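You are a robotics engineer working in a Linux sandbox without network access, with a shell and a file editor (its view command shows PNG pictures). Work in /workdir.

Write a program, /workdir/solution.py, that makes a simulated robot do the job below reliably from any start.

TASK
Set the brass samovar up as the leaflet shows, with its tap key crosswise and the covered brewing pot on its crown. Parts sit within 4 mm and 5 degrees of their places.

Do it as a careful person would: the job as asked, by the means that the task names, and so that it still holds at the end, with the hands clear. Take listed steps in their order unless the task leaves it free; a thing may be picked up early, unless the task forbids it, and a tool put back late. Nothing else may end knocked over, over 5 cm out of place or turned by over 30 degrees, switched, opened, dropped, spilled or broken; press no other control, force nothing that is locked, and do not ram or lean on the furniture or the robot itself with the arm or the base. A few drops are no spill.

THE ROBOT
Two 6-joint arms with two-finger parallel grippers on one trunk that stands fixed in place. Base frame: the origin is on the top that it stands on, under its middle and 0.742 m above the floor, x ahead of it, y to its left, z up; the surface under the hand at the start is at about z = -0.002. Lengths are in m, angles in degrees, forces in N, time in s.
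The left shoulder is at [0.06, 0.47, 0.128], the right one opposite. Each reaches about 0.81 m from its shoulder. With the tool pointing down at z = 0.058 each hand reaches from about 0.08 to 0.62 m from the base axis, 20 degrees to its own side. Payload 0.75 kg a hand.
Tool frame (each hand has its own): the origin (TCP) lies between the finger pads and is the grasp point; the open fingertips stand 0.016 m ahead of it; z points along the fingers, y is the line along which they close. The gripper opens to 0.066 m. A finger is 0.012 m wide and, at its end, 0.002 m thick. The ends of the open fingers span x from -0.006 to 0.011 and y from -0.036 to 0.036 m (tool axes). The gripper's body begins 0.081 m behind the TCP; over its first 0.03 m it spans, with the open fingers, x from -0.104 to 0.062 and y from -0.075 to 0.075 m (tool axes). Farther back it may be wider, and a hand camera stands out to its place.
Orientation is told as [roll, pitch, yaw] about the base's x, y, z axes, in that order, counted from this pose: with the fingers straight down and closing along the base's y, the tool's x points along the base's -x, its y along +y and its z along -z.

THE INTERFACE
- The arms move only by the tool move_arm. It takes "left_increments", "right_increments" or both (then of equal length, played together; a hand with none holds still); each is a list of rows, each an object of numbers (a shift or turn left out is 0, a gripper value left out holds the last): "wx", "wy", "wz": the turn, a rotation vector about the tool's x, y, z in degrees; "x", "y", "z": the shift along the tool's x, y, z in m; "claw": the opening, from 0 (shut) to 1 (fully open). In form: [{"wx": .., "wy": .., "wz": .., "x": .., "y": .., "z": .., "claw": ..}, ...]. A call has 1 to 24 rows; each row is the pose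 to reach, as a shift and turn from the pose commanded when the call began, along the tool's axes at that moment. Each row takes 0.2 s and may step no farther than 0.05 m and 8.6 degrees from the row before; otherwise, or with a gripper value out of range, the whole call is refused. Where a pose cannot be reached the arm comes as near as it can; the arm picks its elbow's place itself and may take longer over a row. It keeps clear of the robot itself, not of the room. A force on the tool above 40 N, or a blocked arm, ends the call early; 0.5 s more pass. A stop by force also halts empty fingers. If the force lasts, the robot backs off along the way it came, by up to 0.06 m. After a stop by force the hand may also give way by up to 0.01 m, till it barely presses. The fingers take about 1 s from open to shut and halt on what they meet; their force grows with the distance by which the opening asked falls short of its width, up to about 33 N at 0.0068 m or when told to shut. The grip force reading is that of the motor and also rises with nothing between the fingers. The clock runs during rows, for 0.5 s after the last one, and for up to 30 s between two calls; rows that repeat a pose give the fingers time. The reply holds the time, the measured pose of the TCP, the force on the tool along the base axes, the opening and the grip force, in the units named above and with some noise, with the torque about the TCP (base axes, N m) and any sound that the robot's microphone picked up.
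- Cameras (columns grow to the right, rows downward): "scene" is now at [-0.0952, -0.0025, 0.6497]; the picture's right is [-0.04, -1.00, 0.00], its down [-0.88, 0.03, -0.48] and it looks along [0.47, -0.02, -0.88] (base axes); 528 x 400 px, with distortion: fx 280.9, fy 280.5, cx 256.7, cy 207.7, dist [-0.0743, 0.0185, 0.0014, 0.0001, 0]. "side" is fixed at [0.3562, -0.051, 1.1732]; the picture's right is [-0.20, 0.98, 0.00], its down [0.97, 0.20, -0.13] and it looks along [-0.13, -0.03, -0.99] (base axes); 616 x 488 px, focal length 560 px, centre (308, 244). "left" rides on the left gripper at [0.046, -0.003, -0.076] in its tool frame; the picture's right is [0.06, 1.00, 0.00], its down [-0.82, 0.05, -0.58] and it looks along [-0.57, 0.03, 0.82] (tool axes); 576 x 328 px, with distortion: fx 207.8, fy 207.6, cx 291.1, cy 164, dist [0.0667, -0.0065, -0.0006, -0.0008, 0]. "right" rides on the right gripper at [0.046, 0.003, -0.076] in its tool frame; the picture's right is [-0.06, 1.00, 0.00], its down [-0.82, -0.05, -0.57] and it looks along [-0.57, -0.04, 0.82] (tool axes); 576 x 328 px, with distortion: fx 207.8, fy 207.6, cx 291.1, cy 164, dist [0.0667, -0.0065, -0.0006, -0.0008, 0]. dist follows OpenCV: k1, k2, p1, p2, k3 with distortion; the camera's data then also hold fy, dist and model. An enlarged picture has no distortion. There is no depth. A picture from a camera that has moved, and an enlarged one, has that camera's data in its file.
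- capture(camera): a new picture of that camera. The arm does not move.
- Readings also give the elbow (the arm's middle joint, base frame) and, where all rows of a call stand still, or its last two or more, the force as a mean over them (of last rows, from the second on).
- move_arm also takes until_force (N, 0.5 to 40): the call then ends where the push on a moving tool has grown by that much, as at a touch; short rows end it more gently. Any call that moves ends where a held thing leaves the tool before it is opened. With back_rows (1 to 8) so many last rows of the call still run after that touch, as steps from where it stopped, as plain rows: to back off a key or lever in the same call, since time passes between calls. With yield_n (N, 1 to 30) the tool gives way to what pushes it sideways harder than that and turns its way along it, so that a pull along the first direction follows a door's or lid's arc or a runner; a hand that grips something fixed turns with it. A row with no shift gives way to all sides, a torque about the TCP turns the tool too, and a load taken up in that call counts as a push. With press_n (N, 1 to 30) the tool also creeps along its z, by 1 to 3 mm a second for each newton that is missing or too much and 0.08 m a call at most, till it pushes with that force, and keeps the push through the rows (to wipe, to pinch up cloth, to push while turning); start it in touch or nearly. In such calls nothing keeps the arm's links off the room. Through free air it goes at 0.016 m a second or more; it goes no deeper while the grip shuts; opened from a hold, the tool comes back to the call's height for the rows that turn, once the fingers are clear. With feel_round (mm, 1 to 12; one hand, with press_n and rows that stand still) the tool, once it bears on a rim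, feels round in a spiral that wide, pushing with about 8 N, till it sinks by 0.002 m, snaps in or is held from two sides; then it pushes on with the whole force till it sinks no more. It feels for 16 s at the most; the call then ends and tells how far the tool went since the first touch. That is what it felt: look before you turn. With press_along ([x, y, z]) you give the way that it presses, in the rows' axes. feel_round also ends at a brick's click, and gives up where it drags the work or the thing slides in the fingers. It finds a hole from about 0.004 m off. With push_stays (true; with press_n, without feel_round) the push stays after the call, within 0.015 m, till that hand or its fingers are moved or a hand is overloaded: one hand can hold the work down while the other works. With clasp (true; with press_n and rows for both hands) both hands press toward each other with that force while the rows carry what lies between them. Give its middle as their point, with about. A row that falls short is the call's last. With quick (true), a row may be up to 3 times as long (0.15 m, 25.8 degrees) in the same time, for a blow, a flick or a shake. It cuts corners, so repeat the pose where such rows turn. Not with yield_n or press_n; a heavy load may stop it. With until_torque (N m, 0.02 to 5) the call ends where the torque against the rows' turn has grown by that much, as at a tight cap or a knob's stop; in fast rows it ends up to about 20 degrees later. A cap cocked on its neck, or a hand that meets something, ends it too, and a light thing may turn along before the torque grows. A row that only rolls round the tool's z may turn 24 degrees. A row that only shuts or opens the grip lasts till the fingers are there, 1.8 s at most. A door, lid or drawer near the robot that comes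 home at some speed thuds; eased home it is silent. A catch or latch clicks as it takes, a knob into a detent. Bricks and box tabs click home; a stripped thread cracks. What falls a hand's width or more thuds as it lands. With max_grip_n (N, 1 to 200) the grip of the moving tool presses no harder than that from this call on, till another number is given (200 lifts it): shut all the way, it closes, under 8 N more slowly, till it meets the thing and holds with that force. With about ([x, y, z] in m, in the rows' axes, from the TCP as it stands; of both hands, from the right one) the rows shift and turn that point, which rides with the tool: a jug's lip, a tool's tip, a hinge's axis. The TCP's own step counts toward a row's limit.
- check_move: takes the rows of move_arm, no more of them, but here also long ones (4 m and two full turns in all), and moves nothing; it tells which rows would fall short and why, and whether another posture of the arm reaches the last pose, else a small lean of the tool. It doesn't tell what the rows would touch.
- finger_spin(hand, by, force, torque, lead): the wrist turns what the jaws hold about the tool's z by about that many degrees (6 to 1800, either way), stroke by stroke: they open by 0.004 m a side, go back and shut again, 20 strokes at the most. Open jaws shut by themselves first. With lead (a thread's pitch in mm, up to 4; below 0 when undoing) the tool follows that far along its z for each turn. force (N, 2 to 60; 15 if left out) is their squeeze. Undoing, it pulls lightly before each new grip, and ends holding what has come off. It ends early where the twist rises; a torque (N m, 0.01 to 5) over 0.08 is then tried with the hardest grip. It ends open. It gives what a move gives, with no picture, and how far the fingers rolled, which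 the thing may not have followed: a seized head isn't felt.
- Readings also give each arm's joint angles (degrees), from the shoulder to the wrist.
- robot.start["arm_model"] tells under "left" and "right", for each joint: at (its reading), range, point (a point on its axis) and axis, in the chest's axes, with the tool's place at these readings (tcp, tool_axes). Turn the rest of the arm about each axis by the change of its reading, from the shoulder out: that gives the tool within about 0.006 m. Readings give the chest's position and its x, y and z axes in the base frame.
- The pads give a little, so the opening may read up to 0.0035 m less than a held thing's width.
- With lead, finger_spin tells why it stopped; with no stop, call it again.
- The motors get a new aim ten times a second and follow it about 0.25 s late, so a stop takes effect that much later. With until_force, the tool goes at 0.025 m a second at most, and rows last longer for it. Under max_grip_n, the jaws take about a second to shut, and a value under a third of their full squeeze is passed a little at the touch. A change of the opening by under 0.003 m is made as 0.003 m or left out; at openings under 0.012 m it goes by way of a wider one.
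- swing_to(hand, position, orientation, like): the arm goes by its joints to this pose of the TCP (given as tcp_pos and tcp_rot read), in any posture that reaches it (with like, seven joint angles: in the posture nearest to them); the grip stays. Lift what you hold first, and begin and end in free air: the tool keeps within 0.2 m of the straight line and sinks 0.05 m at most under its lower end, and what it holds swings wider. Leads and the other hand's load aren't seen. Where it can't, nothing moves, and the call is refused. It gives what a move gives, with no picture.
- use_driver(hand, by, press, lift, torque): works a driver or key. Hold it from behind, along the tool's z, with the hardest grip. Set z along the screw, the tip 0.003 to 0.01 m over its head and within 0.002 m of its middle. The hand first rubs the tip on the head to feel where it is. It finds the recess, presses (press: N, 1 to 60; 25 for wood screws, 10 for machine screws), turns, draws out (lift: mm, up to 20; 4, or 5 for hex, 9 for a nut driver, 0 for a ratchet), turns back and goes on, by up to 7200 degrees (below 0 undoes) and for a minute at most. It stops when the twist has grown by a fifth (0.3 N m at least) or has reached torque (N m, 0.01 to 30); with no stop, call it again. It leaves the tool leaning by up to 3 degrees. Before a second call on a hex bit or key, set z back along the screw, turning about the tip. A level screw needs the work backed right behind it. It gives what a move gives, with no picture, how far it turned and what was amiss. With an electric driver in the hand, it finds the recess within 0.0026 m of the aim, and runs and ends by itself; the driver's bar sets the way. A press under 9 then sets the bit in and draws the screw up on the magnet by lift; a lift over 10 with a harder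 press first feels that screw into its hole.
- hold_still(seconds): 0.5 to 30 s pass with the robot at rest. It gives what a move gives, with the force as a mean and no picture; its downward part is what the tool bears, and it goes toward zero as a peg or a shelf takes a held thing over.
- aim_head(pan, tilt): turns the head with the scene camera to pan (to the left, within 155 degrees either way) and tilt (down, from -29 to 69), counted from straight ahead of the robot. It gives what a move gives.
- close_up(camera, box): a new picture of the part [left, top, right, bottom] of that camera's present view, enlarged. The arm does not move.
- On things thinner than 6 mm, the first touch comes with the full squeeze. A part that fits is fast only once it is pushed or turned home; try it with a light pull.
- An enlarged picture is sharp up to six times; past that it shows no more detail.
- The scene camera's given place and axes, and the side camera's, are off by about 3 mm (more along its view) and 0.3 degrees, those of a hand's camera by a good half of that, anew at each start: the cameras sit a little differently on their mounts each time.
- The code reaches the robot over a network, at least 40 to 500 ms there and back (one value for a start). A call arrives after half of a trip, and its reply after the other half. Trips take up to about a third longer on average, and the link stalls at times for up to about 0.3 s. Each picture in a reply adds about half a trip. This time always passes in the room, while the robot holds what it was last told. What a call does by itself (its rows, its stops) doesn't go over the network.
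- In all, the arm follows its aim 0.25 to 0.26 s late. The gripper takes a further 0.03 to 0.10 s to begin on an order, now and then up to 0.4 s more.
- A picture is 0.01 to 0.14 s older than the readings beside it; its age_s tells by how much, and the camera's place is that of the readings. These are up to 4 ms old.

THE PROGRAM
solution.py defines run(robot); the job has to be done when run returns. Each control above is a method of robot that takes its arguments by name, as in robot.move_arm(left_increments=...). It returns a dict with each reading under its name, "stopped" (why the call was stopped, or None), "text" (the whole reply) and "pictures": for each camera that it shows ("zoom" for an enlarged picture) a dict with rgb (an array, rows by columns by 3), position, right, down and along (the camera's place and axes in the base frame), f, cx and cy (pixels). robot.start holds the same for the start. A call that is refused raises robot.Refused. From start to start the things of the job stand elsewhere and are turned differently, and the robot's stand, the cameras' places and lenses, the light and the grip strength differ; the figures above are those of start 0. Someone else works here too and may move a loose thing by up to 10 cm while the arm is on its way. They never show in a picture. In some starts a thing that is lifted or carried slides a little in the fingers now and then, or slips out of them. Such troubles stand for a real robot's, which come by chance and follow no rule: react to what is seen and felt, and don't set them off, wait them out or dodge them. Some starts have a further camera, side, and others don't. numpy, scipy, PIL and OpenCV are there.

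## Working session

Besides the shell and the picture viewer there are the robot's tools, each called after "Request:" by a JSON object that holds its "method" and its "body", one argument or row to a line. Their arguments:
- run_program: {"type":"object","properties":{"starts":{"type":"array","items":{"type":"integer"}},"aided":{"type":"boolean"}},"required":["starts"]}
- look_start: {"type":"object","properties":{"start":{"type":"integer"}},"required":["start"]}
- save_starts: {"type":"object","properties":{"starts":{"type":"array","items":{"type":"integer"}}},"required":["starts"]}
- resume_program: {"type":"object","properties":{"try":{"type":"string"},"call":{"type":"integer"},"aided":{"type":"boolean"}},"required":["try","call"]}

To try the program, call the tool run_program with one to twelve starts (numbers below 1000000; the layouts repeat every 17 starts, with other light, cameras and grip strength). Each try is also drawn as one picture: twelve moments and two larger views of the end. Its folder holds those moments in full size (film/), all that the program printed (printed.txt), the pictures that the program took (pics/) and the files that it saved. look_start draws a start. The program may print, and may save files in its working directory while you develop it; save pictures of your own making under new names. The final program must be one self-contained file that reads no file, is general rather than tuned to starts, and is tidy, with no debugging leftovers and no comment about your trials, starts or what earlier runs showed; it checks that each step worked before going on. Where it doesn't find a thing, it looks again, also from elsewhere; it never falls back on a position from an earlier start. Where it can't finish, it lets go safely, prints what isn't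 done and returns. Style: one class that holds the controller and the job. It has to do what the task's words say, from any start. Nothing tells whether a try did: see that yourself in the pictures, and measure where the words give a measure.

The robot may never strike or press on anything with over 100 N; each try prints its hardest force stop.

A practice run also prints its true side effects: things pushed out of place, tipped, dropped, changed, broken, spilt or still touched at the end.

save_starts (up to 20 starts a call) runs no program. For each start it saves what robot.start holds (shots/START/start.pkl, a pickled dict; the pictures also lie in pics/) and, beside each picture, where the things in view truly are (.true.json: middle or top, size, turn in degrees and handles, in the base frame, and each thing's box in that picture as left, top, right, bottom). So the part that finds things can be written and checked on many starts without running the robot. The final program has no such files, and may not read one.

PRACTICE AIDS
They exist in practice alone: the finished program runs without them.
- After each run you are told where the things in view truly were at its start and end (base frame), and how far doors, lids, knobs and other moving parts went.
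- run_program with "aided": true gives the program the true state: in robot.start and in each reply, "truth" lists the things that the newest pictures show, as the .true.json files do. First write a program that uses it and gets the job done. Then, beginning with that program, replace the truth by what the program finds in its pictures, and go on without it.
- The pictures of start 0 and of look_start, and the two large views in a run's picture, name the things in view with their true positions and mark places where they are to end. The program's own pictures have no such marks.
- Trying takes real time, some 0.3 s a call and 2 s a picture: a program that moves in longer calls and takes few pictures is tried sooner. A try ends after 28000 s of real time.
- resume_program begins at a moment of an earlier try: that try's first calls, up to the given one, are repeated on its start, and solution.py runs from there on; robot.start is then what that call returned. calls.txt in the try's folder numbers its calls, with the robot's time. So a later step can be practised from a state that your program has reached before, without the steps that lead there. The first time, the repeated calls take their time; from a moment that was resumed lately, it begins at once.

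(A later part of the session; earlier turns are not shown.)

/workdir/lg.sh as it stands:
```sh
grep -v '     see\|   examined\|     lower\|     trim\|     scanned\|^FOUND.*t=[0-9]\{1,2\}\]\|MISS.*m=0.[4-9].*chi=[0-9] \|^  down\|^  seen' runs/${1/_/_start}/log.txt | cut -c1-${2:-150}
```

Request:
{"method": "run_program", "body": {
  "starts": [1,8],
  "aided": true
}}

```text
start 1: the program ran to its end; ended at 3844 s after 1654 calls; force stops 0; side effects: none; picture: runs/023_start1/film.png
truly, at the start (base frame, m): brass charcoal samovar middle [0.311, 0.08, 0.101], turned -91.0 degrees; brass tap key middle [0.167, 0.134, 0.021], turned 147.0 degrees; samovar ring lid middle [0.346, 0.284, 0.02], turned -164.0 degrees; samovar crown middle [0.393, -0.107, 0.02], turned 112.0 degrees; small brewing pot middle [0.411, -0.292, 0.034], turned -9.0 degrees; brewing pot cover middle [0.246, -0.327, 0.014], turned 97.0 degrees; teapot board middle [0.335, -0.219, -0.002], turned -87.0 degrees; samovar lid board middle [0.298, 0.358, 0.009], turned -72.0 degrees; samovar leaflet middle [0.598, -0.165, 0.126], turned -87.0 degrees
truly, at the end (base frame, m): brass charcoal samovar middle [0.312, 0.08, 0.101], turned -91.0 degrees; brass tap key middle [0.23, 0.081, 0.086], turned 92.0 degrees; samovar ring lid middle [0.333, 0.081, 0.175], turned -91.0 degrees; samovar crown middle [0.332, 0.079, 0.211], turned 89.0 degrees; small brewing pot middle [0.333, 0.079, 0.255], turned -93.0 degrees; brewing pot cover middle [0.246, -0.327, 0.014], turned 97.0 degrees; samovar lid board middle [0.298, 0.358, 0.009], turned -73.0 degrees; teapot board middle [0.335, -0.219, -0.002], turned -87.0 degrees
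Setback: dev drop.
Setback: dev drop.
Setback: dev drop.
Setback: no hand can move the crown.
Setback: no hand can move the crown.
Setback: no hand can move the crown.
Setback: dev drop.
Setback: no hand can move the crown.
Setback: no hand can move the crown.
Setback: no hand can move the crown.
Setback: no hand can move the crown.
Setback: no hand can move the crown.
Setback: no hand can move the crown.
Setback: no hand can move the crown.
Setback: no hand can move the crown.
Setback: the crown is nowhere to be seen.
Setback: the crown is no longer where it was.
Setback: no hand can move the crown.
Not in place: crown, pot, cover.

start 8: the program ran to its end; ended at 1214 s after 624 calls; force stops 0; side effects: none; picture: runs/023_start8/film.png
truly, at the start (base frame, m): brass charcoal samovar middle [0.305, -0.046, 0.107], turned -110.0 degrees; brass tap key middle [0.129, 0.173, 0.027], turned 173.0 degrees; samovar ring lid middle [0.362, 0.251, 0.026], turned -12.0 degrees; samovar crown middle [0.098, -0.13, 0.02], turned 65.0 degrees; small brewing pot middle [0.336, -0.437, 0.036], turned -92.0 degrees; brewing pot cover middle [0.383, -0.273, 0.023], turned 32.0 degrees; teapot board middle [0.286, -0.332, 0.004], turned -87.0 degrees; samovar lid board middle [0.317, 0.304, 0.016], turned -83.0 degrees; samovar leaflet middle [0.544, -0.344, 0.133], turned -95.0 degrees
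truly, at the end (base frame, m): brass charcoal samovar middle [0.305, -0.046, 0.107], turned -110.0 degrees; brass tap key middle [0.228, -0.018, 0.092], turned 70.0 degrees; samovar ring lid middle [0.325, -0.054, 0.182], turned 70.0 degrees; samovar crown middle [0.324, -0.054, 0.217], turned 49.0 degrees; small brewing pot middle [0.336, -0.437, 0.036], turned -92.0 degrees; brewing pot cover middle [0.383, -0.273, 0.023], turned 32.0 degrees; teapot board middle [0.286, -0.332, 0.004], turned -87.0 degrees; samovar lid board middle [0.317, 0.304, 0.016], turned -83.0 degrees; samovar leaflet middle [0.544, -0.344, 0.133], turned -95.0 degrees
Setback: dev drop.
Setback: dev drop.
Setback: dev drop.
Setback: no hand can move the crown.
Setback: no hand can move the crown.
Setback: no hand can move the crown.
Setback: no hand can move the crown.
Setback: no hand can move the crown.
Setback: no hand can move the crown.
Setback: no hand can move the crown.
Setback: no hand can move the crown.
Setback: no hand can move the crown.
Setback: no hand can move the crown.
Setback: no hand can move the crown.
Not in place: crown, pot, cover.
```

```bash
cd /workdir; for r in 1 8; do sh lg.sh 023_$r 150 | grep -v 'MISS\|entry\|gripped'; done; grep -B12 EMPTYSEAT runs/023*/log.txt -h | grep -B4 EMPTYSEAT | cut -c1-110
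```

```text
EMPTYSEAT key False
PLAN key [49 t=10] cost=5.3 left heading=270 tilt=20 spot=None turn=180
DROP key [78 t=176]
## Setback: dev drop.
FOUND key [149 t=193] at [230.3  73.   85.8] yaw=-89 tilt=1 size=0.944 err=[ 0.3 -8.  -0.2] yaw=-1 tilt=1/0
EMPTYSEAT lid False
PLAN lid [165 t=193] cost=4.9 left heading=0 tilt=-20 spot=None turn=180
DROP lid [197 t=366]
## Setback: dev drop.
FOUND lid [244 t=386] at [333.   72.  175.1] yaw=-92 tilt=0 size=0.946 err=[ 1.  -9.   0.1] yaw=0 tilt=0/0
EMPTYSEAT crown False
PLAN crown [264 t=386] cost=4.7 right heading=90 tilt=50 spot=None turn=75
DROP crown [295 t=481]
## Setback: dev drop.
FOUND crown [327 t=498] at [299.4  50.7  25.7] yaw=90 tilt=80 size=0.943 err=[ -32.6  -28.3 -185.3] yaw=0 tilt=80/0
EMPTYSEAT crown True
PLAN crown [332 t=498] cost=inf left heading=0 tilt=-170 spot=None turn=0
## Setback: no hand can move the crown.
MOVED [342 t=498] crown scene 0.31342825293540955 0.7294301390647888 [ -4.8  -2.7  -3.1  33.6 -13.3   9.6]
MOVED [344 t=498] crown right 0.2517473101615906 0.7293500304222107 [ 7.4 -2.5 -3.7 -1.  14.3  3.2]
EMPTYSEAT crown True
PLAN crown [349 t=498] cost=inf left heading=0 tilt=-170 spot=None turn=0
## Setback: no hand can move the crown.
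MOVED [359 t=498] crown scene 0.3503144681453705 0.6873810887336731 [ -4.7   4.   -2.1   3.  -14.9   2.2]
MOVED [361 t=498] crown right 0.1833508163690567 0.788669228553772 [ 3.8 -0.6  6.5 -0.2 14.7 -0.6]
EMPTYSEAT crown True
PLAN crown [366 t=498] cost=inf left heading=0 tilt=-170 spot=None turn=0
## Setback: no hand can move the crown.
FOUND samovar [370 t=498] at [311.4  72.7 101.3] yaw=-91 tilt=0 size=0.943 err=[ 0.4 -7.3  0.3] yaw=-0 tilt=0/0
FOUND leaflet [379 t=498] at [ 598.  -173.2  122.5] yaw=-87 tilt=0 size=0.943 err=[-0.  -8.2 -3.5] yaw=-0 tilt=0/0
FOUND pot [384 t=498] at [ 408.1 -297.6   34.4] yaw=-9 tilt=0 size=0.943 err=[-2.9 -5.6  0.4] yaw=-0 tilt=0/0
FOUND crown [450 t=722] at [332.2  74.3 210.9] yaw=-97 tilt=0 size=0.943 err=[ 0.2 -4.7 -0.1] yaw=-7 tilt=0/0
FOUND cover [457 t=743] at [ 242.6 -331.1   15.1] yaw=-1 tilt=29 size=0.943 err=[-3.4 -4.1  1.1] yaw=82 tilt=29/30
FOUND peg [463 t=757] at [231.8 300.6   3.9] yaw=0 tilt=0 size=0.943 
EMPTYSEAT pot False
PLAN pot [484 t=776] cost=4.0 right heading=105 tilt=70 spot=None turn=0
DROP pot [516 t=840]
## Setback: dev drop.
FOUND crown [623 t=1080] at [299.7  53.5  21.1] yaw=-91 tilt=99 size=0.943 err=[ -32.3  -25.5 -189.9] yaw=-1 tilt=99/0
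EMPTYSEAT crown False
PLAN crown [628 t=1080] cost=inf left heading=0 tilt=-170 spot=None turn=0
## Setback: no hand can move the crown.
MOVED [671 t=1262] crown right 0.5078485608100891 0.716323971748352 [-0.  -4.7  2.4 19.3  1.4  2.7]
MOVED [672 t=1262] crown left 0.8645346760749817 0.8313955664634705 [  4.1  19.  -28.9 -21.2  -2.6  -3.9]
EMPTYSEAT crown False
PLAN crown [681 t=1278] cost=inf left heading=0 tilt=-170 spot=None turn=0
## Setback: no hand can move the crown.
MOVED [728 t=1443] crown right 0.530508279800415 0.7237092852592468 [ 0.8  0.5  0.6  0.1  3.1 -0.5]
EMPTYSEAT crown False
PLAN crown [738 t=1458] cost=inf left heading=0 tilt=-170 spot=None turn=0
## Setback: no hand can move the crown.
FOUND samovar [742 t=1458] at [310.9  74.9 101.7] yaw=-91 tilt=0 size=0.943 err=[-0.1 -5.1  0.7] yaw=-0 tilt=0/0
FOUND leaflet [753 t=1486] at [ 596.6 -171.6  123.2] yaw=-87 tilt=0 size=0.943 
FOUND crown [893 t=1894] at [302.6  46.5  23.5] yaw=179 tilt=92 size=0.943 err=[ -29.4  -32.5 -187.5] yaw=-85 tilt=92/0
FOUND cover [902 t=1906] at [ 242.3 -328.5   15.9] yaw=0 tilt=30 size=0.943 err=[-3.7 -1.5  1.9] yaw=83 tilt=30/30
FOUND peg [907 t=1924] at [232.1 302.1   1.7] yaw=1 tilt=0 size=0.943 
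EMPTYSEAT crown False
PLAN crown [909 t=1924] cost=inf left heading=0 tilt=-170 spot=None turn=0
## Setback: no hand can move the crown.
EMPTYSEAT crown False
PLAN crown [996 t=2121] cost=inf left heading=0 tilt=-170 spot=None turn=0
## Setback: no hand can move the crown.
EMPTYSEAT crown False
PLAN crown [1057 t=2308] cost=inf left heading=0 tilt=-170 spot=None turn=0
## Setback: no hand can move the crown.
EMPTYSEAT crown False
PLAN crown [1117 t=2498] cost=inf left heading=0 tilt=-170 spot=None turn=0
## Setback: no hand can move the crown.
FOUND samovar [1121 t=2498] at [310.9  74.8 101.7] yaw=-91 tilt=0 size=0.944 err=[-1.1 -5.2  0.7] yaw=-0 tilt=0/0
FOUND leaflet [1132 t=2526] at [ 596.8 -170.8  122.7] yaw=-87 tilt=0 size=0.944 
FOUND crown [1213 t=2805] at [361.8  37.   32.4] yaw=-91 tilt=85 size=0.944 err=[  29.8  -43.  -178.6] yaw=-2 tilt=85/0
FOUND cover [1219 t=2813] at [ 242.7 -329.4   15.3] yaw=-0 tilt=29 size=0.944 err=[-3.3 -2.4  1.3] yaw=83 tilt=29/30
FOUND peg [1224 t=2826] at [231.7 301.5   3.8] yaw=-0 tilt=0 size=0.944 
EMPTYSEAT crown False
PLAN crown [1227 t=2826] cost=inf left heading=0 tilt=-170 spot=None turn=0
## Setback: no hand can move the crown.
## Setback: the crown is nowhere to be seen.
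FOUND crown [1497 t=3470] at [374.8  87.6  40.9] yaw=-48 tilt=70 size=0.944 err=[  42.8    8.6 -170.1] yaw=43 tilt=70/0
EMPTYSEAT crown False
PLAN crown [1503 t=3470] cost=13.0 left heading=285 tilt=140 spot=[460.  379.7  19.3] turn=345
## Setback: the crown is no longer where it was.
FOUND crown [1649 t=3822] at [291.   52.   31.6] yaw=92 tilt=65 size=0.944 err=[ -41.   -27.  -179.4] yaw=3 tilt=65/0
EMPTYSEAT crown False
PLAN crown [1653 t=3822] cost=inf left heading=0 tilt=-170 spot=None turn=0
## Setback: no hand can move the crown.
## Not in place: crown, pot, cover.
final key 0.5mm 2.5deg [ 0.3  0.4 -0.1  0.1 -0.1  2.5]
final lid 1.2mm 0.6deg [-1.1  0.3 -0.1 -0.   0.1 -0.6]
cpu 2880 pics 1298
EMPTYSEAT key False
PLAN key [53 t=56] cost=5.0 left heading=270 tilt=-10 spot=None turn=0
DROP key [84 t=211]
## Setback: dev drop.
FOUND key [162 t=298] at [230.2 -21.5  90.2] yaw=-110 tilt=0 size=0.951 err=[ 2.2 -3.5 -1.8] yaw=-0 tilt=0/0
EMPTYSEAT lid False
PLAN lid [183 t=389] cost=6.1 left heading=30 tilt=-30 spot=None turn=180
DROP lid [222 t=468]
## Setback: dev drop.
FOUND lid [276 t=515] at [326.6 -59.8 180.2] yaw=-110 tilt=0 size=0.952 err=[ 1.6 -5.8 -1.8] yaw=-0 tilt=0/0
EMPTYSEAT crown False
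PLAN crown [307 t=586] cost=4.8 right heading=210 tilt=-20 spot=None turn=90
DROP crown [338 t=654]
## Setback: dev drop.
FOUND crown [369 t=689] at [343.1 -98.8  35.7] yaw=-113 tilt=89 size=0.951 err=[  19.1  -44.8 -181.3] yaw=18 tilt=89/0
EMPTYSEAT crown True
PLAN crown [375 t=689] cost=inf left heading=0 tilt=-170 spot=None turn=0
## Setback: no hand can move the crown.
EMPTYSEAT crown True
PLAN crown [391 t=689] cost=inf left heading=0 tilt=-170 spot=None turn=0
## Setback: no hand can move the crown.
EMPTYSEAT crown True
PLAN crown [407 t=689] cost=inf left heading=0 tilt=-170 spot=None turn=0
## Setback: no hand can move the crown.
FOUND samovar [411 t=689] at [306.8 -49.9 107. ] yaw=-110 tilt=0 size=0.951 err=[ 1.8 -3.9 -0. ] yaw=-0 tilt=0/0
FOUND leaflet [421 t=689] at [ 545.7 -349.9  129.1] yaw=-95 tilt=0 size=0.951 err=[ 1.7 -5.9 -3.9] yaw=-0 tilt=0/0
FOUND pot [425 t=689] at [ 336.6 -441.3   35.6] yaw=-92 tilt=18 size=0.951 err=[ 0.6 -4.3 -0.4] yaw=-0 tilt=18/19
FOUND crown [436 t=689] at [345.3 -90.9  28. ] yaw=70 tilt=90 size=0.951 err=[  21.3  -36.9 -189. ] yaw=21 tilt=90/0
FOUND cover [439 t=689] at [ 384.6 -277.3   22.2] yaw=0 tilt=0 size=0.951 err=[ 1.6 -4.3 -0.8] yaw=-32 tilt=0/0
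FOUND peg [444 t=689] at [244.2 263.6   8.1] yaw=0 tilt=0 size=0.951 
EMPTYSEAT crown True
PLAN crown [448 t=689] cost=inf left heading=0 tilt=-170 spot=None turn=0
## Setback: no hand can move the crown.
EMPTYSEAT crown True
PLAN crown [464 t=689] cost=inf left heading=0 tilt=-170 spot=None turn=0
## Setback: no hand can move the crown.
EMPTYSEAT crown True
PLAN crown [480 t=689] cost=inf left heading=0 tilt=-170 spot=None turn=0
## Setback: no hand can move the crown.
EMPTYSEAT crown True
PLAN crown [496 t=689] cost=inf left heading=0 tilt=-170 spot=None turn=0
## Setback: no hand can move the crown.
FOUND samovar [500 t=689] at [306.8 -50.  107.1] yaw=-110 tilt=0 size=0.951 err=[ 1.8 -4.   0.1] yaw=-0 tilt=0/0
FOUND leaflet [510 t=689] at [ 545.7 -349.9  129.2] yaw=-95 tilt=0 size=0.951 err=[ 1.7 -5.9 -3.8] yaw=-0 tilt=0/0
FOUND pot [514 t=689] at [ 336.7 -441.3   35.6] yaw=-92 tilt=18 size=0.951 err=[ 0.7 -4.3 -0.4] yaw=-0 tilt=18/19
FOUND crown [564 t=1094] at [342.3 -98.4  32.2] yaw=70 tilt=89 size=0.951 err=[  18.3  -44.4 -184.8] yaw=21 tilt=89/0
FOUND cover [567 t=1094] at [ 384.8 -277.1   21.6] yaw=0 tilt=0 size=0.951 err=[ 1.8 -4.1 -1.4] yaw=-32 tilt=0/0
FOUND peg [572 t=1094] at [244.2 263.7   7.7] yaw=0 tilt=0 size=0.951 
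EMPTYSEAT crown True
PLAN crown [576 t=1094] cost=inf left heading=0 tilt=-170 spot=None turn=0
## Setback: no hand can move the crown.
EMPTYSEAT crown True
PLAN crown [592 t=1094] cost=inf left heading=0 tilt=-170 spot=None turn=0
## Setback: no hand can move the crown.
EMPTYSEAT crown True
PLAN crown [608 t=1094] cost=inf left heading=0 tilt=-170 spot=None turn=0
## Setback: no hand can move the crown.
EMPTYSEAT crown True
PLAN crown [624 t=1094] cost=inf left heading=0 tilt=-170 spot=None turn=0
## Setback: no hand can move the crown.
## Not in place: crown, pot, cover.
final key 1.0mm 0.5deg [-0.9 -0.3  0.1 -0.2  0.4  0.2]
final lid 0.9mm 0.3deg [ 0.1  0.9 -0.1 -0.2  0.   0.2]
cpu 670 pics 497
     see peg     right  [45 t=10] m=0.88 n=146 chi=1 d=[ -2.1   2.2   2.9   1.1   0.3 -26.7   0.5] 
     see peg     scene  [45 t=10] m=0.94 n=146 chi=0 d=[ 0.3  0.1  0.3  0.8 -0.7 -9.   2.3] 
     see peg     right  [45 t=10] m=0.88 n=146 chi=1 d=[ -2.1   2.2   2.9   1.1   0.3 -26.7   0.5] 
FOUND peg [45 t=10] at [230.2 301.2   3.7] yaw=-1 tilt=0 size=0.945 
EMPTYSEAT key False
--
     see pot     scene  [159 t=193] m=0.89 n=478 chi=0 d=[ 0.1  0.   0.1 -0.  -0.1 -0.   0.1] err=[-3.2 -7.3 -
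     see crown   scene  [160 t=193] m=0.82 n=378 chi=0 d=[-0.  -0.1  0.  -0.2  2.1  7.6 -0. ] err=[-0.8 -7.7 -
     see cover   scene  [161 t=193] m=0.90 n=244 chi=1 d=[ 0.   0.1 -0.1  0.7 -4.4  7.7 -0.1] err=[-2.  -6.2  
     see peg     scene  [162 t=193] m=0.93 n=146 chi=0 d=[-0.1 -0.1 -0.   0.7 -0.6  0.   1.7] 
EMPTYSEAT lid False
--
     see crown   scene  [258 t=386] m=0.82 n=377 chi=0 d=[-0.  -0.  -0.  -0.   0.1  0.  -0. ] err=[ 0.1 -8.4 -
     see crown   right  [259 t=386] m=0.85 n=338 chi=0 d=[-0.3 -0.7  0.9 -0.   1.1  4.6 -0.4] err=[ 0.1 -8.4 -
     see cover   scene  [260 t=386] m=0.89 n=242 chi=0 d=[-0.2  0.3  0.4  0.4 -0.6  1.  -0.2] err=[-1.4 -7.  -
     see peg     scene  [261 t=386] m=0.94 n=146 chi=0 d=[-0.  -0.1  0.   0.6 -0.7 -0.   1.6] 
EMPTYSEAT crown False
--
     see peg     scene  [329 t=498] m=0.94 n=146 chi=0 d=[-0.  -0.1  0.   0.6 -0.6  0.   1.7] 
     see crown   scene  [330 t=498] m=0.91 n=357 chi=0 d=[ 0.6 -0.3 -0.4  0.  -0.1 -0.  -0.2] err=[ 0.8 -7.1 -
     see crown   right  [331 t=498] m=0.83 n=262 chi=1 d=[-0.4  1.6  0.1  0.3  0.1 15.8 -0.1] err=[ 0.2 -7.2 -
     see crown   left   [332 t=498] m=0.87 n=283 chi=1 d=[  0.7  -1.9  -0.9  -0.2   0.1 -10.   -0.3] err=[ 0.3
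EMPTYSEAT crown True
--
     see peg     scene  [346 t=498] m=0.94 n=146 chi=0 d=[-0.  -0.   0.   0.6 -0.6  0.   1.7] 
     see crown   scene  [347 t=498] m=0.92 n=357 chi=0 d=[ 0.6 -0.3 -0.4  0.  -0.1 -3.8 -0.2] err=[ 0.8 -7.1 -
     see crown   right  [348 t=498] m=0.83 n=247 chi=1 d=[ -0.2   2.4  -0.1   0.3   0.2 -32.9  -0.2] err=[ 0.2
     see crown   left   [349 t=498] m=0.88 n=282 chi=1 d=[  0.7  -1.9  -0.9  -0.3   0.1 -10.   -0.3] err=[ 0.3
EMPTYSEAT crown True
--
     see peg     scene  [363 t=498] m=0.95 n=145 chi=0 d=[-0.  -0.   0.   0.6 -0.6 -3.6  1.6] 
     see crown   scene  [364 t=498] m=0.91 n=355 chi=1 d=[  0.6  -0.4  -0.4   0.   -0.  -72.3  -0.2] err=[ 0.8
     see crown   right  [365 t=498] m=0.83 n=248 chi=1 d=[ -0.1   2.4  -0.1   0.4   0.2 -33.6  -0.2] err=[ 0.2
     see crown   left   [366 t=498] m=0.86 n=282 chi=1 d=[ 0.6 -1.8 -0.9 -0.2  0.1 -9.8 -0.3] err=[ 0.3 -7.2 -
EMPTYSEAT crown True
--
     see pot     scene  [476 t=771] m=0.91 n=480 chi=7 d=[ 0.2  2.3 -1.   0.1 -0.1  0.   0.1] err=[-5.1 -4.7  
     see pot     side   [477 t=771] m=0.89 n=487 chi=0 d=[-0.1 -0.   0.  -0.1  0.   0.1  0. ] err=[-5.1 -4.7  
     see cover   scene  [478 t=771] m=0.88 n=241 chi=1 d=[ 0.1  0.6 -0.   0.8 -7.4 12.8 -0.1] err=[-3.7 -3.1  
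     see peg     scene  [481 t=776] m=0.95 n=146 chi=1 d=[ 2.1 -1.1  0.5  0.5 -0.6 -3.7  1.7] 
EMPTYSEAT pot False
--
     see crown   left   [623 t=1080] m=0.85 n=115 chi=24 d=[  2.7  15.4 -28.1  -1.4  -3.   -0.3  -4.1] err=[ -
FOUND crown [623 t=1080] at [299.7  53.5  21.1] yaw=-91 tilt=99 size=0.943 err=[ -32.3  -25.5 -189.9] yaw=-1 t
     see cover   scene  [624 t=1080] m=0.91 n=245 chi=1 d=[ -0.3   1.6   0.7   0.2   6.2 -10.6  -0.2] err=[-2.
     see peg     scene  [625 t=1080] m=0.95 n=146 chi=0 d=[-0.1 -0.4 -0.1  0.5 -0.6 16.1  1.4] 
EMPTYSEAT crown False
--
MOVED [672 t=1262] crown left 0.8645346760749817 0.8313955664634705 [  4.1  19.  -28.9 -21.2  -2.6  -3.9]
     see crown   left   [672 t=1262] m=0.83 n=120 chi=1 d=[  4.1  19.  -28.9 -21.2  -2.6  -3.9  -2.3] err=[ -3
     see cover   scene  [675 t=1274] m=0.85 n=241 chi=1 d=[-1.3  0.2 -0.8  0.6 -9.7 16.8 -0.1] err=[-2.8 -3.2 
     see peg     scene  [678 t=1278] m=0.98 n=146 chi=0 d=[ 0.5  1.2  1.   0.7 -0.5 -3.7  1.4] 
EMPTYSEAT crown False
--
     see crown   right  [728 t=1443] m=0.72 n=154 chi=0 d=[ 0.8  0.5  0.6  0.1  3.1 -0.5  0. ] err=[ -32.   -2
     see crown   left   [729 t=1443] m=0.82 n=121 chi=28 d=[  1.9  11.9 -14.5  12.7  -3.5   1.8  -1. ] err=[ -
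     see cover   scene  [732 t=1455] m=0.85 n=240 chi=0 d=[ -0.6   0.   -1.2  -0.    5.8 -10.3   0.1] err=[-2.
     see peg     scene  [735 t=1458] m=0.97 n=146 chi=0 d=[ 0.2  0.8  0.6  0.7 -0.5 -3.7  1.4] 
EMPTYSEAT crown False
--
     see peg     scene  [907 t=1924] m=0.96 n=146 chi=0 d=[-0.1  0.3  0.2  0.6 -0.6 21.9  2.1] 
     see peg     left   [907 t=1924] m=0.94 n=145 chi=0 d=[-2.3 -2.3  2.7 -0.7 -0.1  3.8  2.4] 
FOUND peg [907 t=1924] at [232.1 302.1   1.7] yaw=1 tilt=0 size=0.943 
     see crown   scene  [909 t=1924] m=0.79 n=100 chi=1 d=[ 1.2 -0.1 -1.8 -0.3  1.1  0.  -0.6] err=[ 0.7 -5.1 
EMPTYSEAT crown False
--
    MISS crown   right  [986 t=2108] m=0.22 n=191 chi=2 d=[ 1.7  0.3 -0.1  0.3  1.  -0.5  0.1] err=[ -29.6  -3
    MISS crown   side   [987 t=2108] m=0.12 n=82 chi=0 d=[ 0.1  0.2 -1.   0.8  0.2  0.   0.9] err=[ -29.6  -33
     see cover   scene  [990 t=2118] m=0.85 n=239 chi=0 d=[-0.1 -0.5 -0.4  0.   0.8 -1.4 -0.2] err=[-3.8 -1.6 
     see peg     scene  [993 t=2121] m=0.95 n=146 chi=0 d=[  0.    0.8   0.5   0.7  -0.5 -21.4   1.6] 
EMPTYSEAT crown False
--
    MISS crown   side   [1047 t=2293] m=0.09 n=84 chi=0 d=[ 0.5 -0.2 -0.3 -0.2  0.2 -0.3 -0.5] err=[ -29.7  -3
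    MISS crown   left   [1048 t=2293] m=0.38 n=49 chi=14 d=[ 3.6  0.1  1.5 -0.9 -9.5  0.5 -1.1] err=[ -29.7  -
     see cover   scene  [1051 t=2304] m=0.88 n=240 chi=0 d=[-0.3 -0.3 -0.1  0.  -2.4  4.  -0.2] err=[-3.9 -1.5
     see peg     scene  [1054 t=2308] m=0.96 n=146 chi=0 d=[-0.2  0.6  0.3  0.7 -0.5 -3.7  1.7] 
EMPTYSEAT crown False
--
    MISS crown   right  [1107 t=2484] m=0.32 n=181 chi=93 d=[ 4.9  3.   5.1 -0.  -8.3 -0.4  0.9] err=[ -30.9  
    MISS crown   side   [1108 t=2484] m=0.10 n=81 chi=0 d=[0.  0.2 0.4 0.3 0.4 0.  0.8] err=[ -30.9  -33.1 -18
     see cover   scene  [1111 t=2494] m=0.87 n=240 chi=0 d=[ -0.2  -0.7   0.2  -0.4   7.5 -13.2  -0.3] err=[-3
     see peg     scene  [1114 t=2498] m=0.96 n=146 chi=0 d=[-0.   0.5  0.3  0.7 -0.4  1.2  1.6] 
EMPTYSEAT crown False
--
     see peg     scene  [1224 t=2826] m=0.94 n=145 chi=0 d=[-0.2 -0.1  0.1  0.6 -0.6  0.   2.3] 
     see peg     left   [1224 t=2826] m=0.95 n=145 chi=1 d=[ -3.4  -3.1   3.5  -0.7  -0.2 -11.5   2.3] 
FOUND peg [1224 t=2826] at [231.7 301.5   3.8] yaw=-0 tilt=0 size=0.944 
     see crown   right  [1226 t=2826] m=0.65 n=214 chi=1 d=[ -1.5   5.5  -2.1  -1.   -0.3 -20.9   0.7] err=[-0
EMPTYSEAT crown False
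--
     see crown   left   [1497 t=3470] m=0.76 n=63 chi=20 d=[  7.  -32.1  31.8 -15.3   4.4  12.8 -19.7] err=[  
FOUND crown [1497 t=3470] at [374.8  87.6  40.9] yaw=-48 tilt=70 size=0.944 err=[  42.8    8.6 -170.1] yaw=43 
     see cover   scene  [1498 t=3470] m=0.91 n=246 chi=1 d=[-0.1 -0.1 -0.1  0.9 -0.1  0.2 -0.1] err=[-3.4 -2.1
     see peg     scene  [1499 t=3470] m=0.95 n=145 chi=0 d=[-0.3  0.1 -0.1  0.3 -0.7 29.   1.8] 
EMPTYSEAT crown False
--
     see crown   right  [1649 t=3822] m=0.72 n=153 chi=8 d=[-2.2  7.4 10.1 -8.4  2.1 -6.1 -0.1] err=[ -41.   -
FOUND crown [1649 t=3822] at [291.   52.   31.6] yaw=92 tilt=65 size=0.944 err=[ -41.   -27.  -179.4] yaw=3 ti
     see cover   scene  [1650 t=3822] m=0.85 n=244 chi=1 d=[  0.7   0.3   0.2   0.3   6.4 -11.3   0. ] err=[-3
     see peg     scene  [1651 t=3822] m=0.93 n=146 chi=0 d=[-0.4  0.4 -0.3  0.6 -0.6 -0.   1.8] 
EMPTYSEAT crown False
--
     see peg     side   [50 t=56] m=0.93 n=146 chi=1 d=[-1.4 -3.3  3.3 -0.5 -0.8  1.3  1.9] 
     see peg     right  [50 t=56] m=0.85 n=146 chi=1 d=[-0.8  2.   2.7  1.2  0.1 -6.3  0.3] 
     see peg     left   [50 t=56] m=0.96 n=145 chi=0 d=[  0.1  -0.3   0.4  -0.6  -0.3 -16.2   1.7] 
FOUND peg [50 t=56] at [244.2 263.6   7.8] yaw=-1 tilt=0 size=0.954 
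EMPTYSEAT key False
--
     see pot     scene  [172 t=298] m=0.84 n=496 chi=0 d=[ 0.2  0.   0.2 -0.1 -0.   0.   0.1] err=[-0.1 -6.1 -
     see crown   scene  [175 t=383] m=0.88 n=377 chi=9 d=[-2.4 -0.8 -0.3 -0.2  0.  -4.8 -0.1] err=[ 0.2 -4.4 -
     see cover   scene  [176 t=383] m=0.88 n=228 chi=0 d=[-0.1 -0.2 -0.  -0.2 -0.1 17.7  0.2] err=[ 0.9 -6.  -
     see peg     scene  [179 t=389] m=0.95 n=146 chi=1 d=[  0.1   2.    1.    0.7  -0.5 -11.    1.6] 
EMPTYSEAT lid False
--
     see crown   scene  [298 t=580] m=0.89 n=376 chi=2 d=[-0.5 -1.1 -0.3 -0.1 -0.  -9.1 -0.1] err=[ 0.4 -4.3 -
     see crown   right  [299 t=580] m=0.95 n=367 chi=0 d=[ 0.1  0.  -0.1  0.2  0.1  6.8 -0. ] err=[ 0.5 -4.3 -
     see cover   scene  [300 t=580] m=0.90 n=227 chi=0 d=[ -0.   -0.1  -0.3  -0.   -0.2 -22.2   0.1] err=[ 1.1
     see peg     scene  [303 t=586] m=0.96 n=145 chi=1 d=[ 0.4  1.5  0.9  0.5 -0.6 -8.5  1.6] 
EMPTYSEAT crown False
--
     see crown   side   [372 t=689] m=0.75 n=320 chi=0 d=[  0.3  -0.5   0.   -0.1   0.  -41.9  -0.2] err=[ 2.8
     see crown   scene  [373 t=689] m=0.92 n=316 chi=1 d=[ 2.1  0.4 -2.   0.   0.  35.4  0.3] err=[ 2.5 -2.9  
     see crown   right  [374 t=689] m=0.88 n=320 chi=3 d=[ 3.6  0.1  0.7  0.6  0.3 -0.7 -0.3] err=[ 2.5 -3.   
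     see crown   left   [375 t=689] m=0.80 n=245 chi=1 d=[  0.3  -2.1  -1.1   0.    0.1 -10.3   0. ] err=[ 2.5
EMPTYSEAT crown True
--
     see crown   side   [388 t=689] m=0.76 n=320 chi=0 d=[  0.3  -0.4   0.   -0.1  -0.  -41.9  -0.2] err=[ 2.7
     see crown   scene  [389 t=689] m=0.92 n=317 chi=0 d=[ 0.8  0.4 -0.7  0.1 -0.   2.7 -0. ] err=[ 2.5 -3.   
     see crown   right  [390 t=689] m=0.89 n=320 chi=3 d=[  3.4   0.3   0.8   0.5   0.4 -20.2  -0.2] err=[ 2.5
     see crown   left   [391 t=689] m=0.82 n=281 chi=1 d=[-0.   0.5 -0.2  0.  -0.   3.3 -0.5] err=[ 2.6 -3.1  
EMPTYSEAT crown True
--
     see crown   side   [404 t=689] m=0.75 n=320 chi=0 d=[  0.4  -0.4   0.   -0.1  -0.  -41.9  -0.2] err=[ 2.7
     see crown   scene  [405 t=689] m=0.93 n=316 chi=1 d=[ 0.9  0.3 -0.8  0.1 -0.1 29.7 -0.1] err=[ 2.5 -3.   
     see crown   right  [406 t=689] m=0.89 n=320 chi=4 d=[ 3.7  1.3  0.6  0.7  0.2 18.9 -0.1] err=[ 2.5 -3.1  
     see crown   left   [407 t=689] m=0.81 n=244 chi=1 d=[  0.4  -1.8  -1.1   0.    0.1 -10.    0. ] err=[ 2.6
EMPTYSEAT crown True
--
     see crown   side   [445 t=689] m=0.75 n=321 chi=1 d=[  0.2  -0.5  -0.   -0.1   0.  -49.5  -0.2] err=[ 2.8
     see crown   scene  [446 t=689] m=0.92 n=315 chi=1 d=[ 2.5  0.2 -2.5  0.1 -0.1 -3.1  0.2] err=[ 2.6 -3.2  
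     see crown   right  [447 t=689] m=0.90 n=278 chi=1 d=[ 0.5  1.1 -0.8  0.2  0.   7.2 -0.1] err=[ 2.7 -3.3  
     see crown   left   [448 t=689] m=0.81 n=284 chi=1 d=[  0.6  -0.7  -0.3  -0.1   0.1 -10.5  -0.3] err=[ 2.9
EMPTYSEAT crown True
--
     see crown   side   [461 t=689] m=0.75 n=320 chi=0 d=[  0.3  -0.5  -0.   -0.1   0.  -34.2  -0.2] err=[ 2.8
     see crown   scene  [462 t=689] m=0.92 n=316 chi=0 d=[ 1.   0.3 -0.9  0.   0.  12.1  0. ] err=[ 2.6 -3.2  
     see crown   right  [463 t=689] m=0.90 n=283 chi=1 d=[ 0.5  1.  -0.7  0.3 -0.   4.2 -0.1] err=[ 2.7 -3.3  
     see crown   left   [464 t=689] m=0.83 n=285 chi=1 d=[ 0.4 -1.  -0.4 -0.1  0.1 -0.3 -0.1] err=[ 2.8 -3.3  
EMPTYSEAT crown True
--
     see crown   side   [477 t=689] m=0.75 n=320 chi=0 d=[  0.3  -0.4  -0.   -0.1   0.  -34.2  -0.2] err=[ 2.8
     see crown   scene  [478 t=689] m=0.92 n=317 chi=0 d=[ 1.   0.2 -0.9 -0.   0.  11.4 -0. ] err=[ 2.6 -3.2  
     see crown   right  [479 t=689] m=0.90 n=319 chi=1 d=[ -0.1  -1.1   0.3   0.2  -0.  -25.2  -0.5] err=[ 2.7
     see crown   left   [480 t=689] m=0.82 n=285 chi=1 d=[  0.4  -1.   -0.4  -0.1   0.2 -33.   -0.2] err=[ 2.8
EMPTYSEAT crown True
--
     see crown   side   [493 t=689] m=0.75 n=321 chi=1 d=[  0.3  -0.4  -0.   -0.1   0.  -49.5  -0.2] err=[ 2.8
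     see crown   scene  [494 t=689] m=0.92 n=318 chi=1 d=[  1.4   0.2  -1.3   0.   -0.  -29.3   0. ] err=[ 2.6
     see crown   right  [495 t=689] m=0.90 n=320 chi=1 d=[-0.  -0.8  0.1  0.3 -0.1 60.4 -0.4] err=[ 2.7 -3.3  
     see crown   left   [496 t=689] m=0.83 n=281 chi=0 d=[ 0.3 -1.  -0.3 -0.   0.1 -0.7 -0.1] err=[ 2.7 -3.3  
EMPTYSEAT crown True
--
     see crown   side   [573 t=1094] m=0.84 n=282 chi=0 d=[ 2.1 -2.9 -1.3 -0.1  0.  12.2  0.1] err=[ 3.  -3.7 
     see crown   scene  [574 t=1094] m=0.92 n=318 chi=0 d=[  1.2   0.5  -1.5   0.    0.  -30.2   0.1] err=[ 2.
     see crown   right  [575 t=1094] m=0.88 n=321 chi=1 d=[ 0.3 -0.  -0.4  0.2 -0.  -0.  -0.3] err=[ 2.8 -3.4 
     see crown   left   [576 t=1094] m=0.81 n=280 chi=1 d=[  0.4  -0.7  -0.2  -0.    0.2 -29.   -0. ] err=[ 2.
EMPTYSEAT crown True
--
     see crown   side   [589 t=1094] m=0.76 n=320 chi=0 d=[  0.3  -0.5  -0.   -0.1   0.  -34.2  -0.2] err=[ 2.
     see crown   scene  [590 t=1094] m=0.92 n=316 chi=0 d=[ 1.8  0.1 -1.8  0.   0.1 21.5  0.1] err=[ 2.8 -3.3 
     see crown   right  [591 t=1094] m=0.89 n=281 chi=1 d=[ 0.6  1.7 -1.   0.2 -0.1  0.5 -0.1] err=[ 2.8 -3.3 
     see crown   left   [592 t=1094] m=0.80 n=284 chi=0 d=[ 0.2 -0.   0.   0.   0.1  8.  -0.2] err=[ 2.9 -3.4 
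EMPTYSEAT crown True
--
     see crown   side   [605 t=1094] m=0.75 n=320 chi=0 d=[  0.3  -0.4  -0.   -0.1   0.  -34.2  -0.2] err=[ 2.
     see crown   scene  [606 t=1094] m=0.93 n=315 chi=0 d=[ 1.8  0.1 -1.8  0.   0.  21.7  0.1] err=[ 2.8 -3.3 
     see crown   right  [607 t=1094] m=0.89 n=281 chi=1 d=[ 0.6  1.7 -0.9  0.2 -0.1 -0.4 -0.1] err=[ 2.8 -3.3 
     see crown   left   [608 t=1094] m=0.80 n=286 chi=1 d=[  0.1   0.5   0.2  -0.1   0.1 -56.   -0.3] err=[ 2.
EMPTYSEAT crown True
--
     see crown   side   [621 t=1094] m=0.76 n=321 chi=1 d=[  0.3  -0.4  -0.   -0.1   0.  -49.5  -0.2] err=[ 2.
     see crown   scene  [622 t=1094] m=0.93 n=314 chi=0 d=[  2.1   0.   -2.2   0.    0.  -28.5   0.2] err=[ 2.
     see crown   right  [623 t=1094] m=0.88 n=319 chi=1 d=[ 0.2  0.1 -0.3  0.1 -0.   0.1 -0.3] err=[ 2.8 -3.4 
     see crown   left   [624 t=1094] m=0.80 n=281 chi=1 d=[ 0.1  0.6  0.2 -0.   0.  31.4 -0.4] err=[ 2.9 -3.4 
EMPTYSEAT crown True
```

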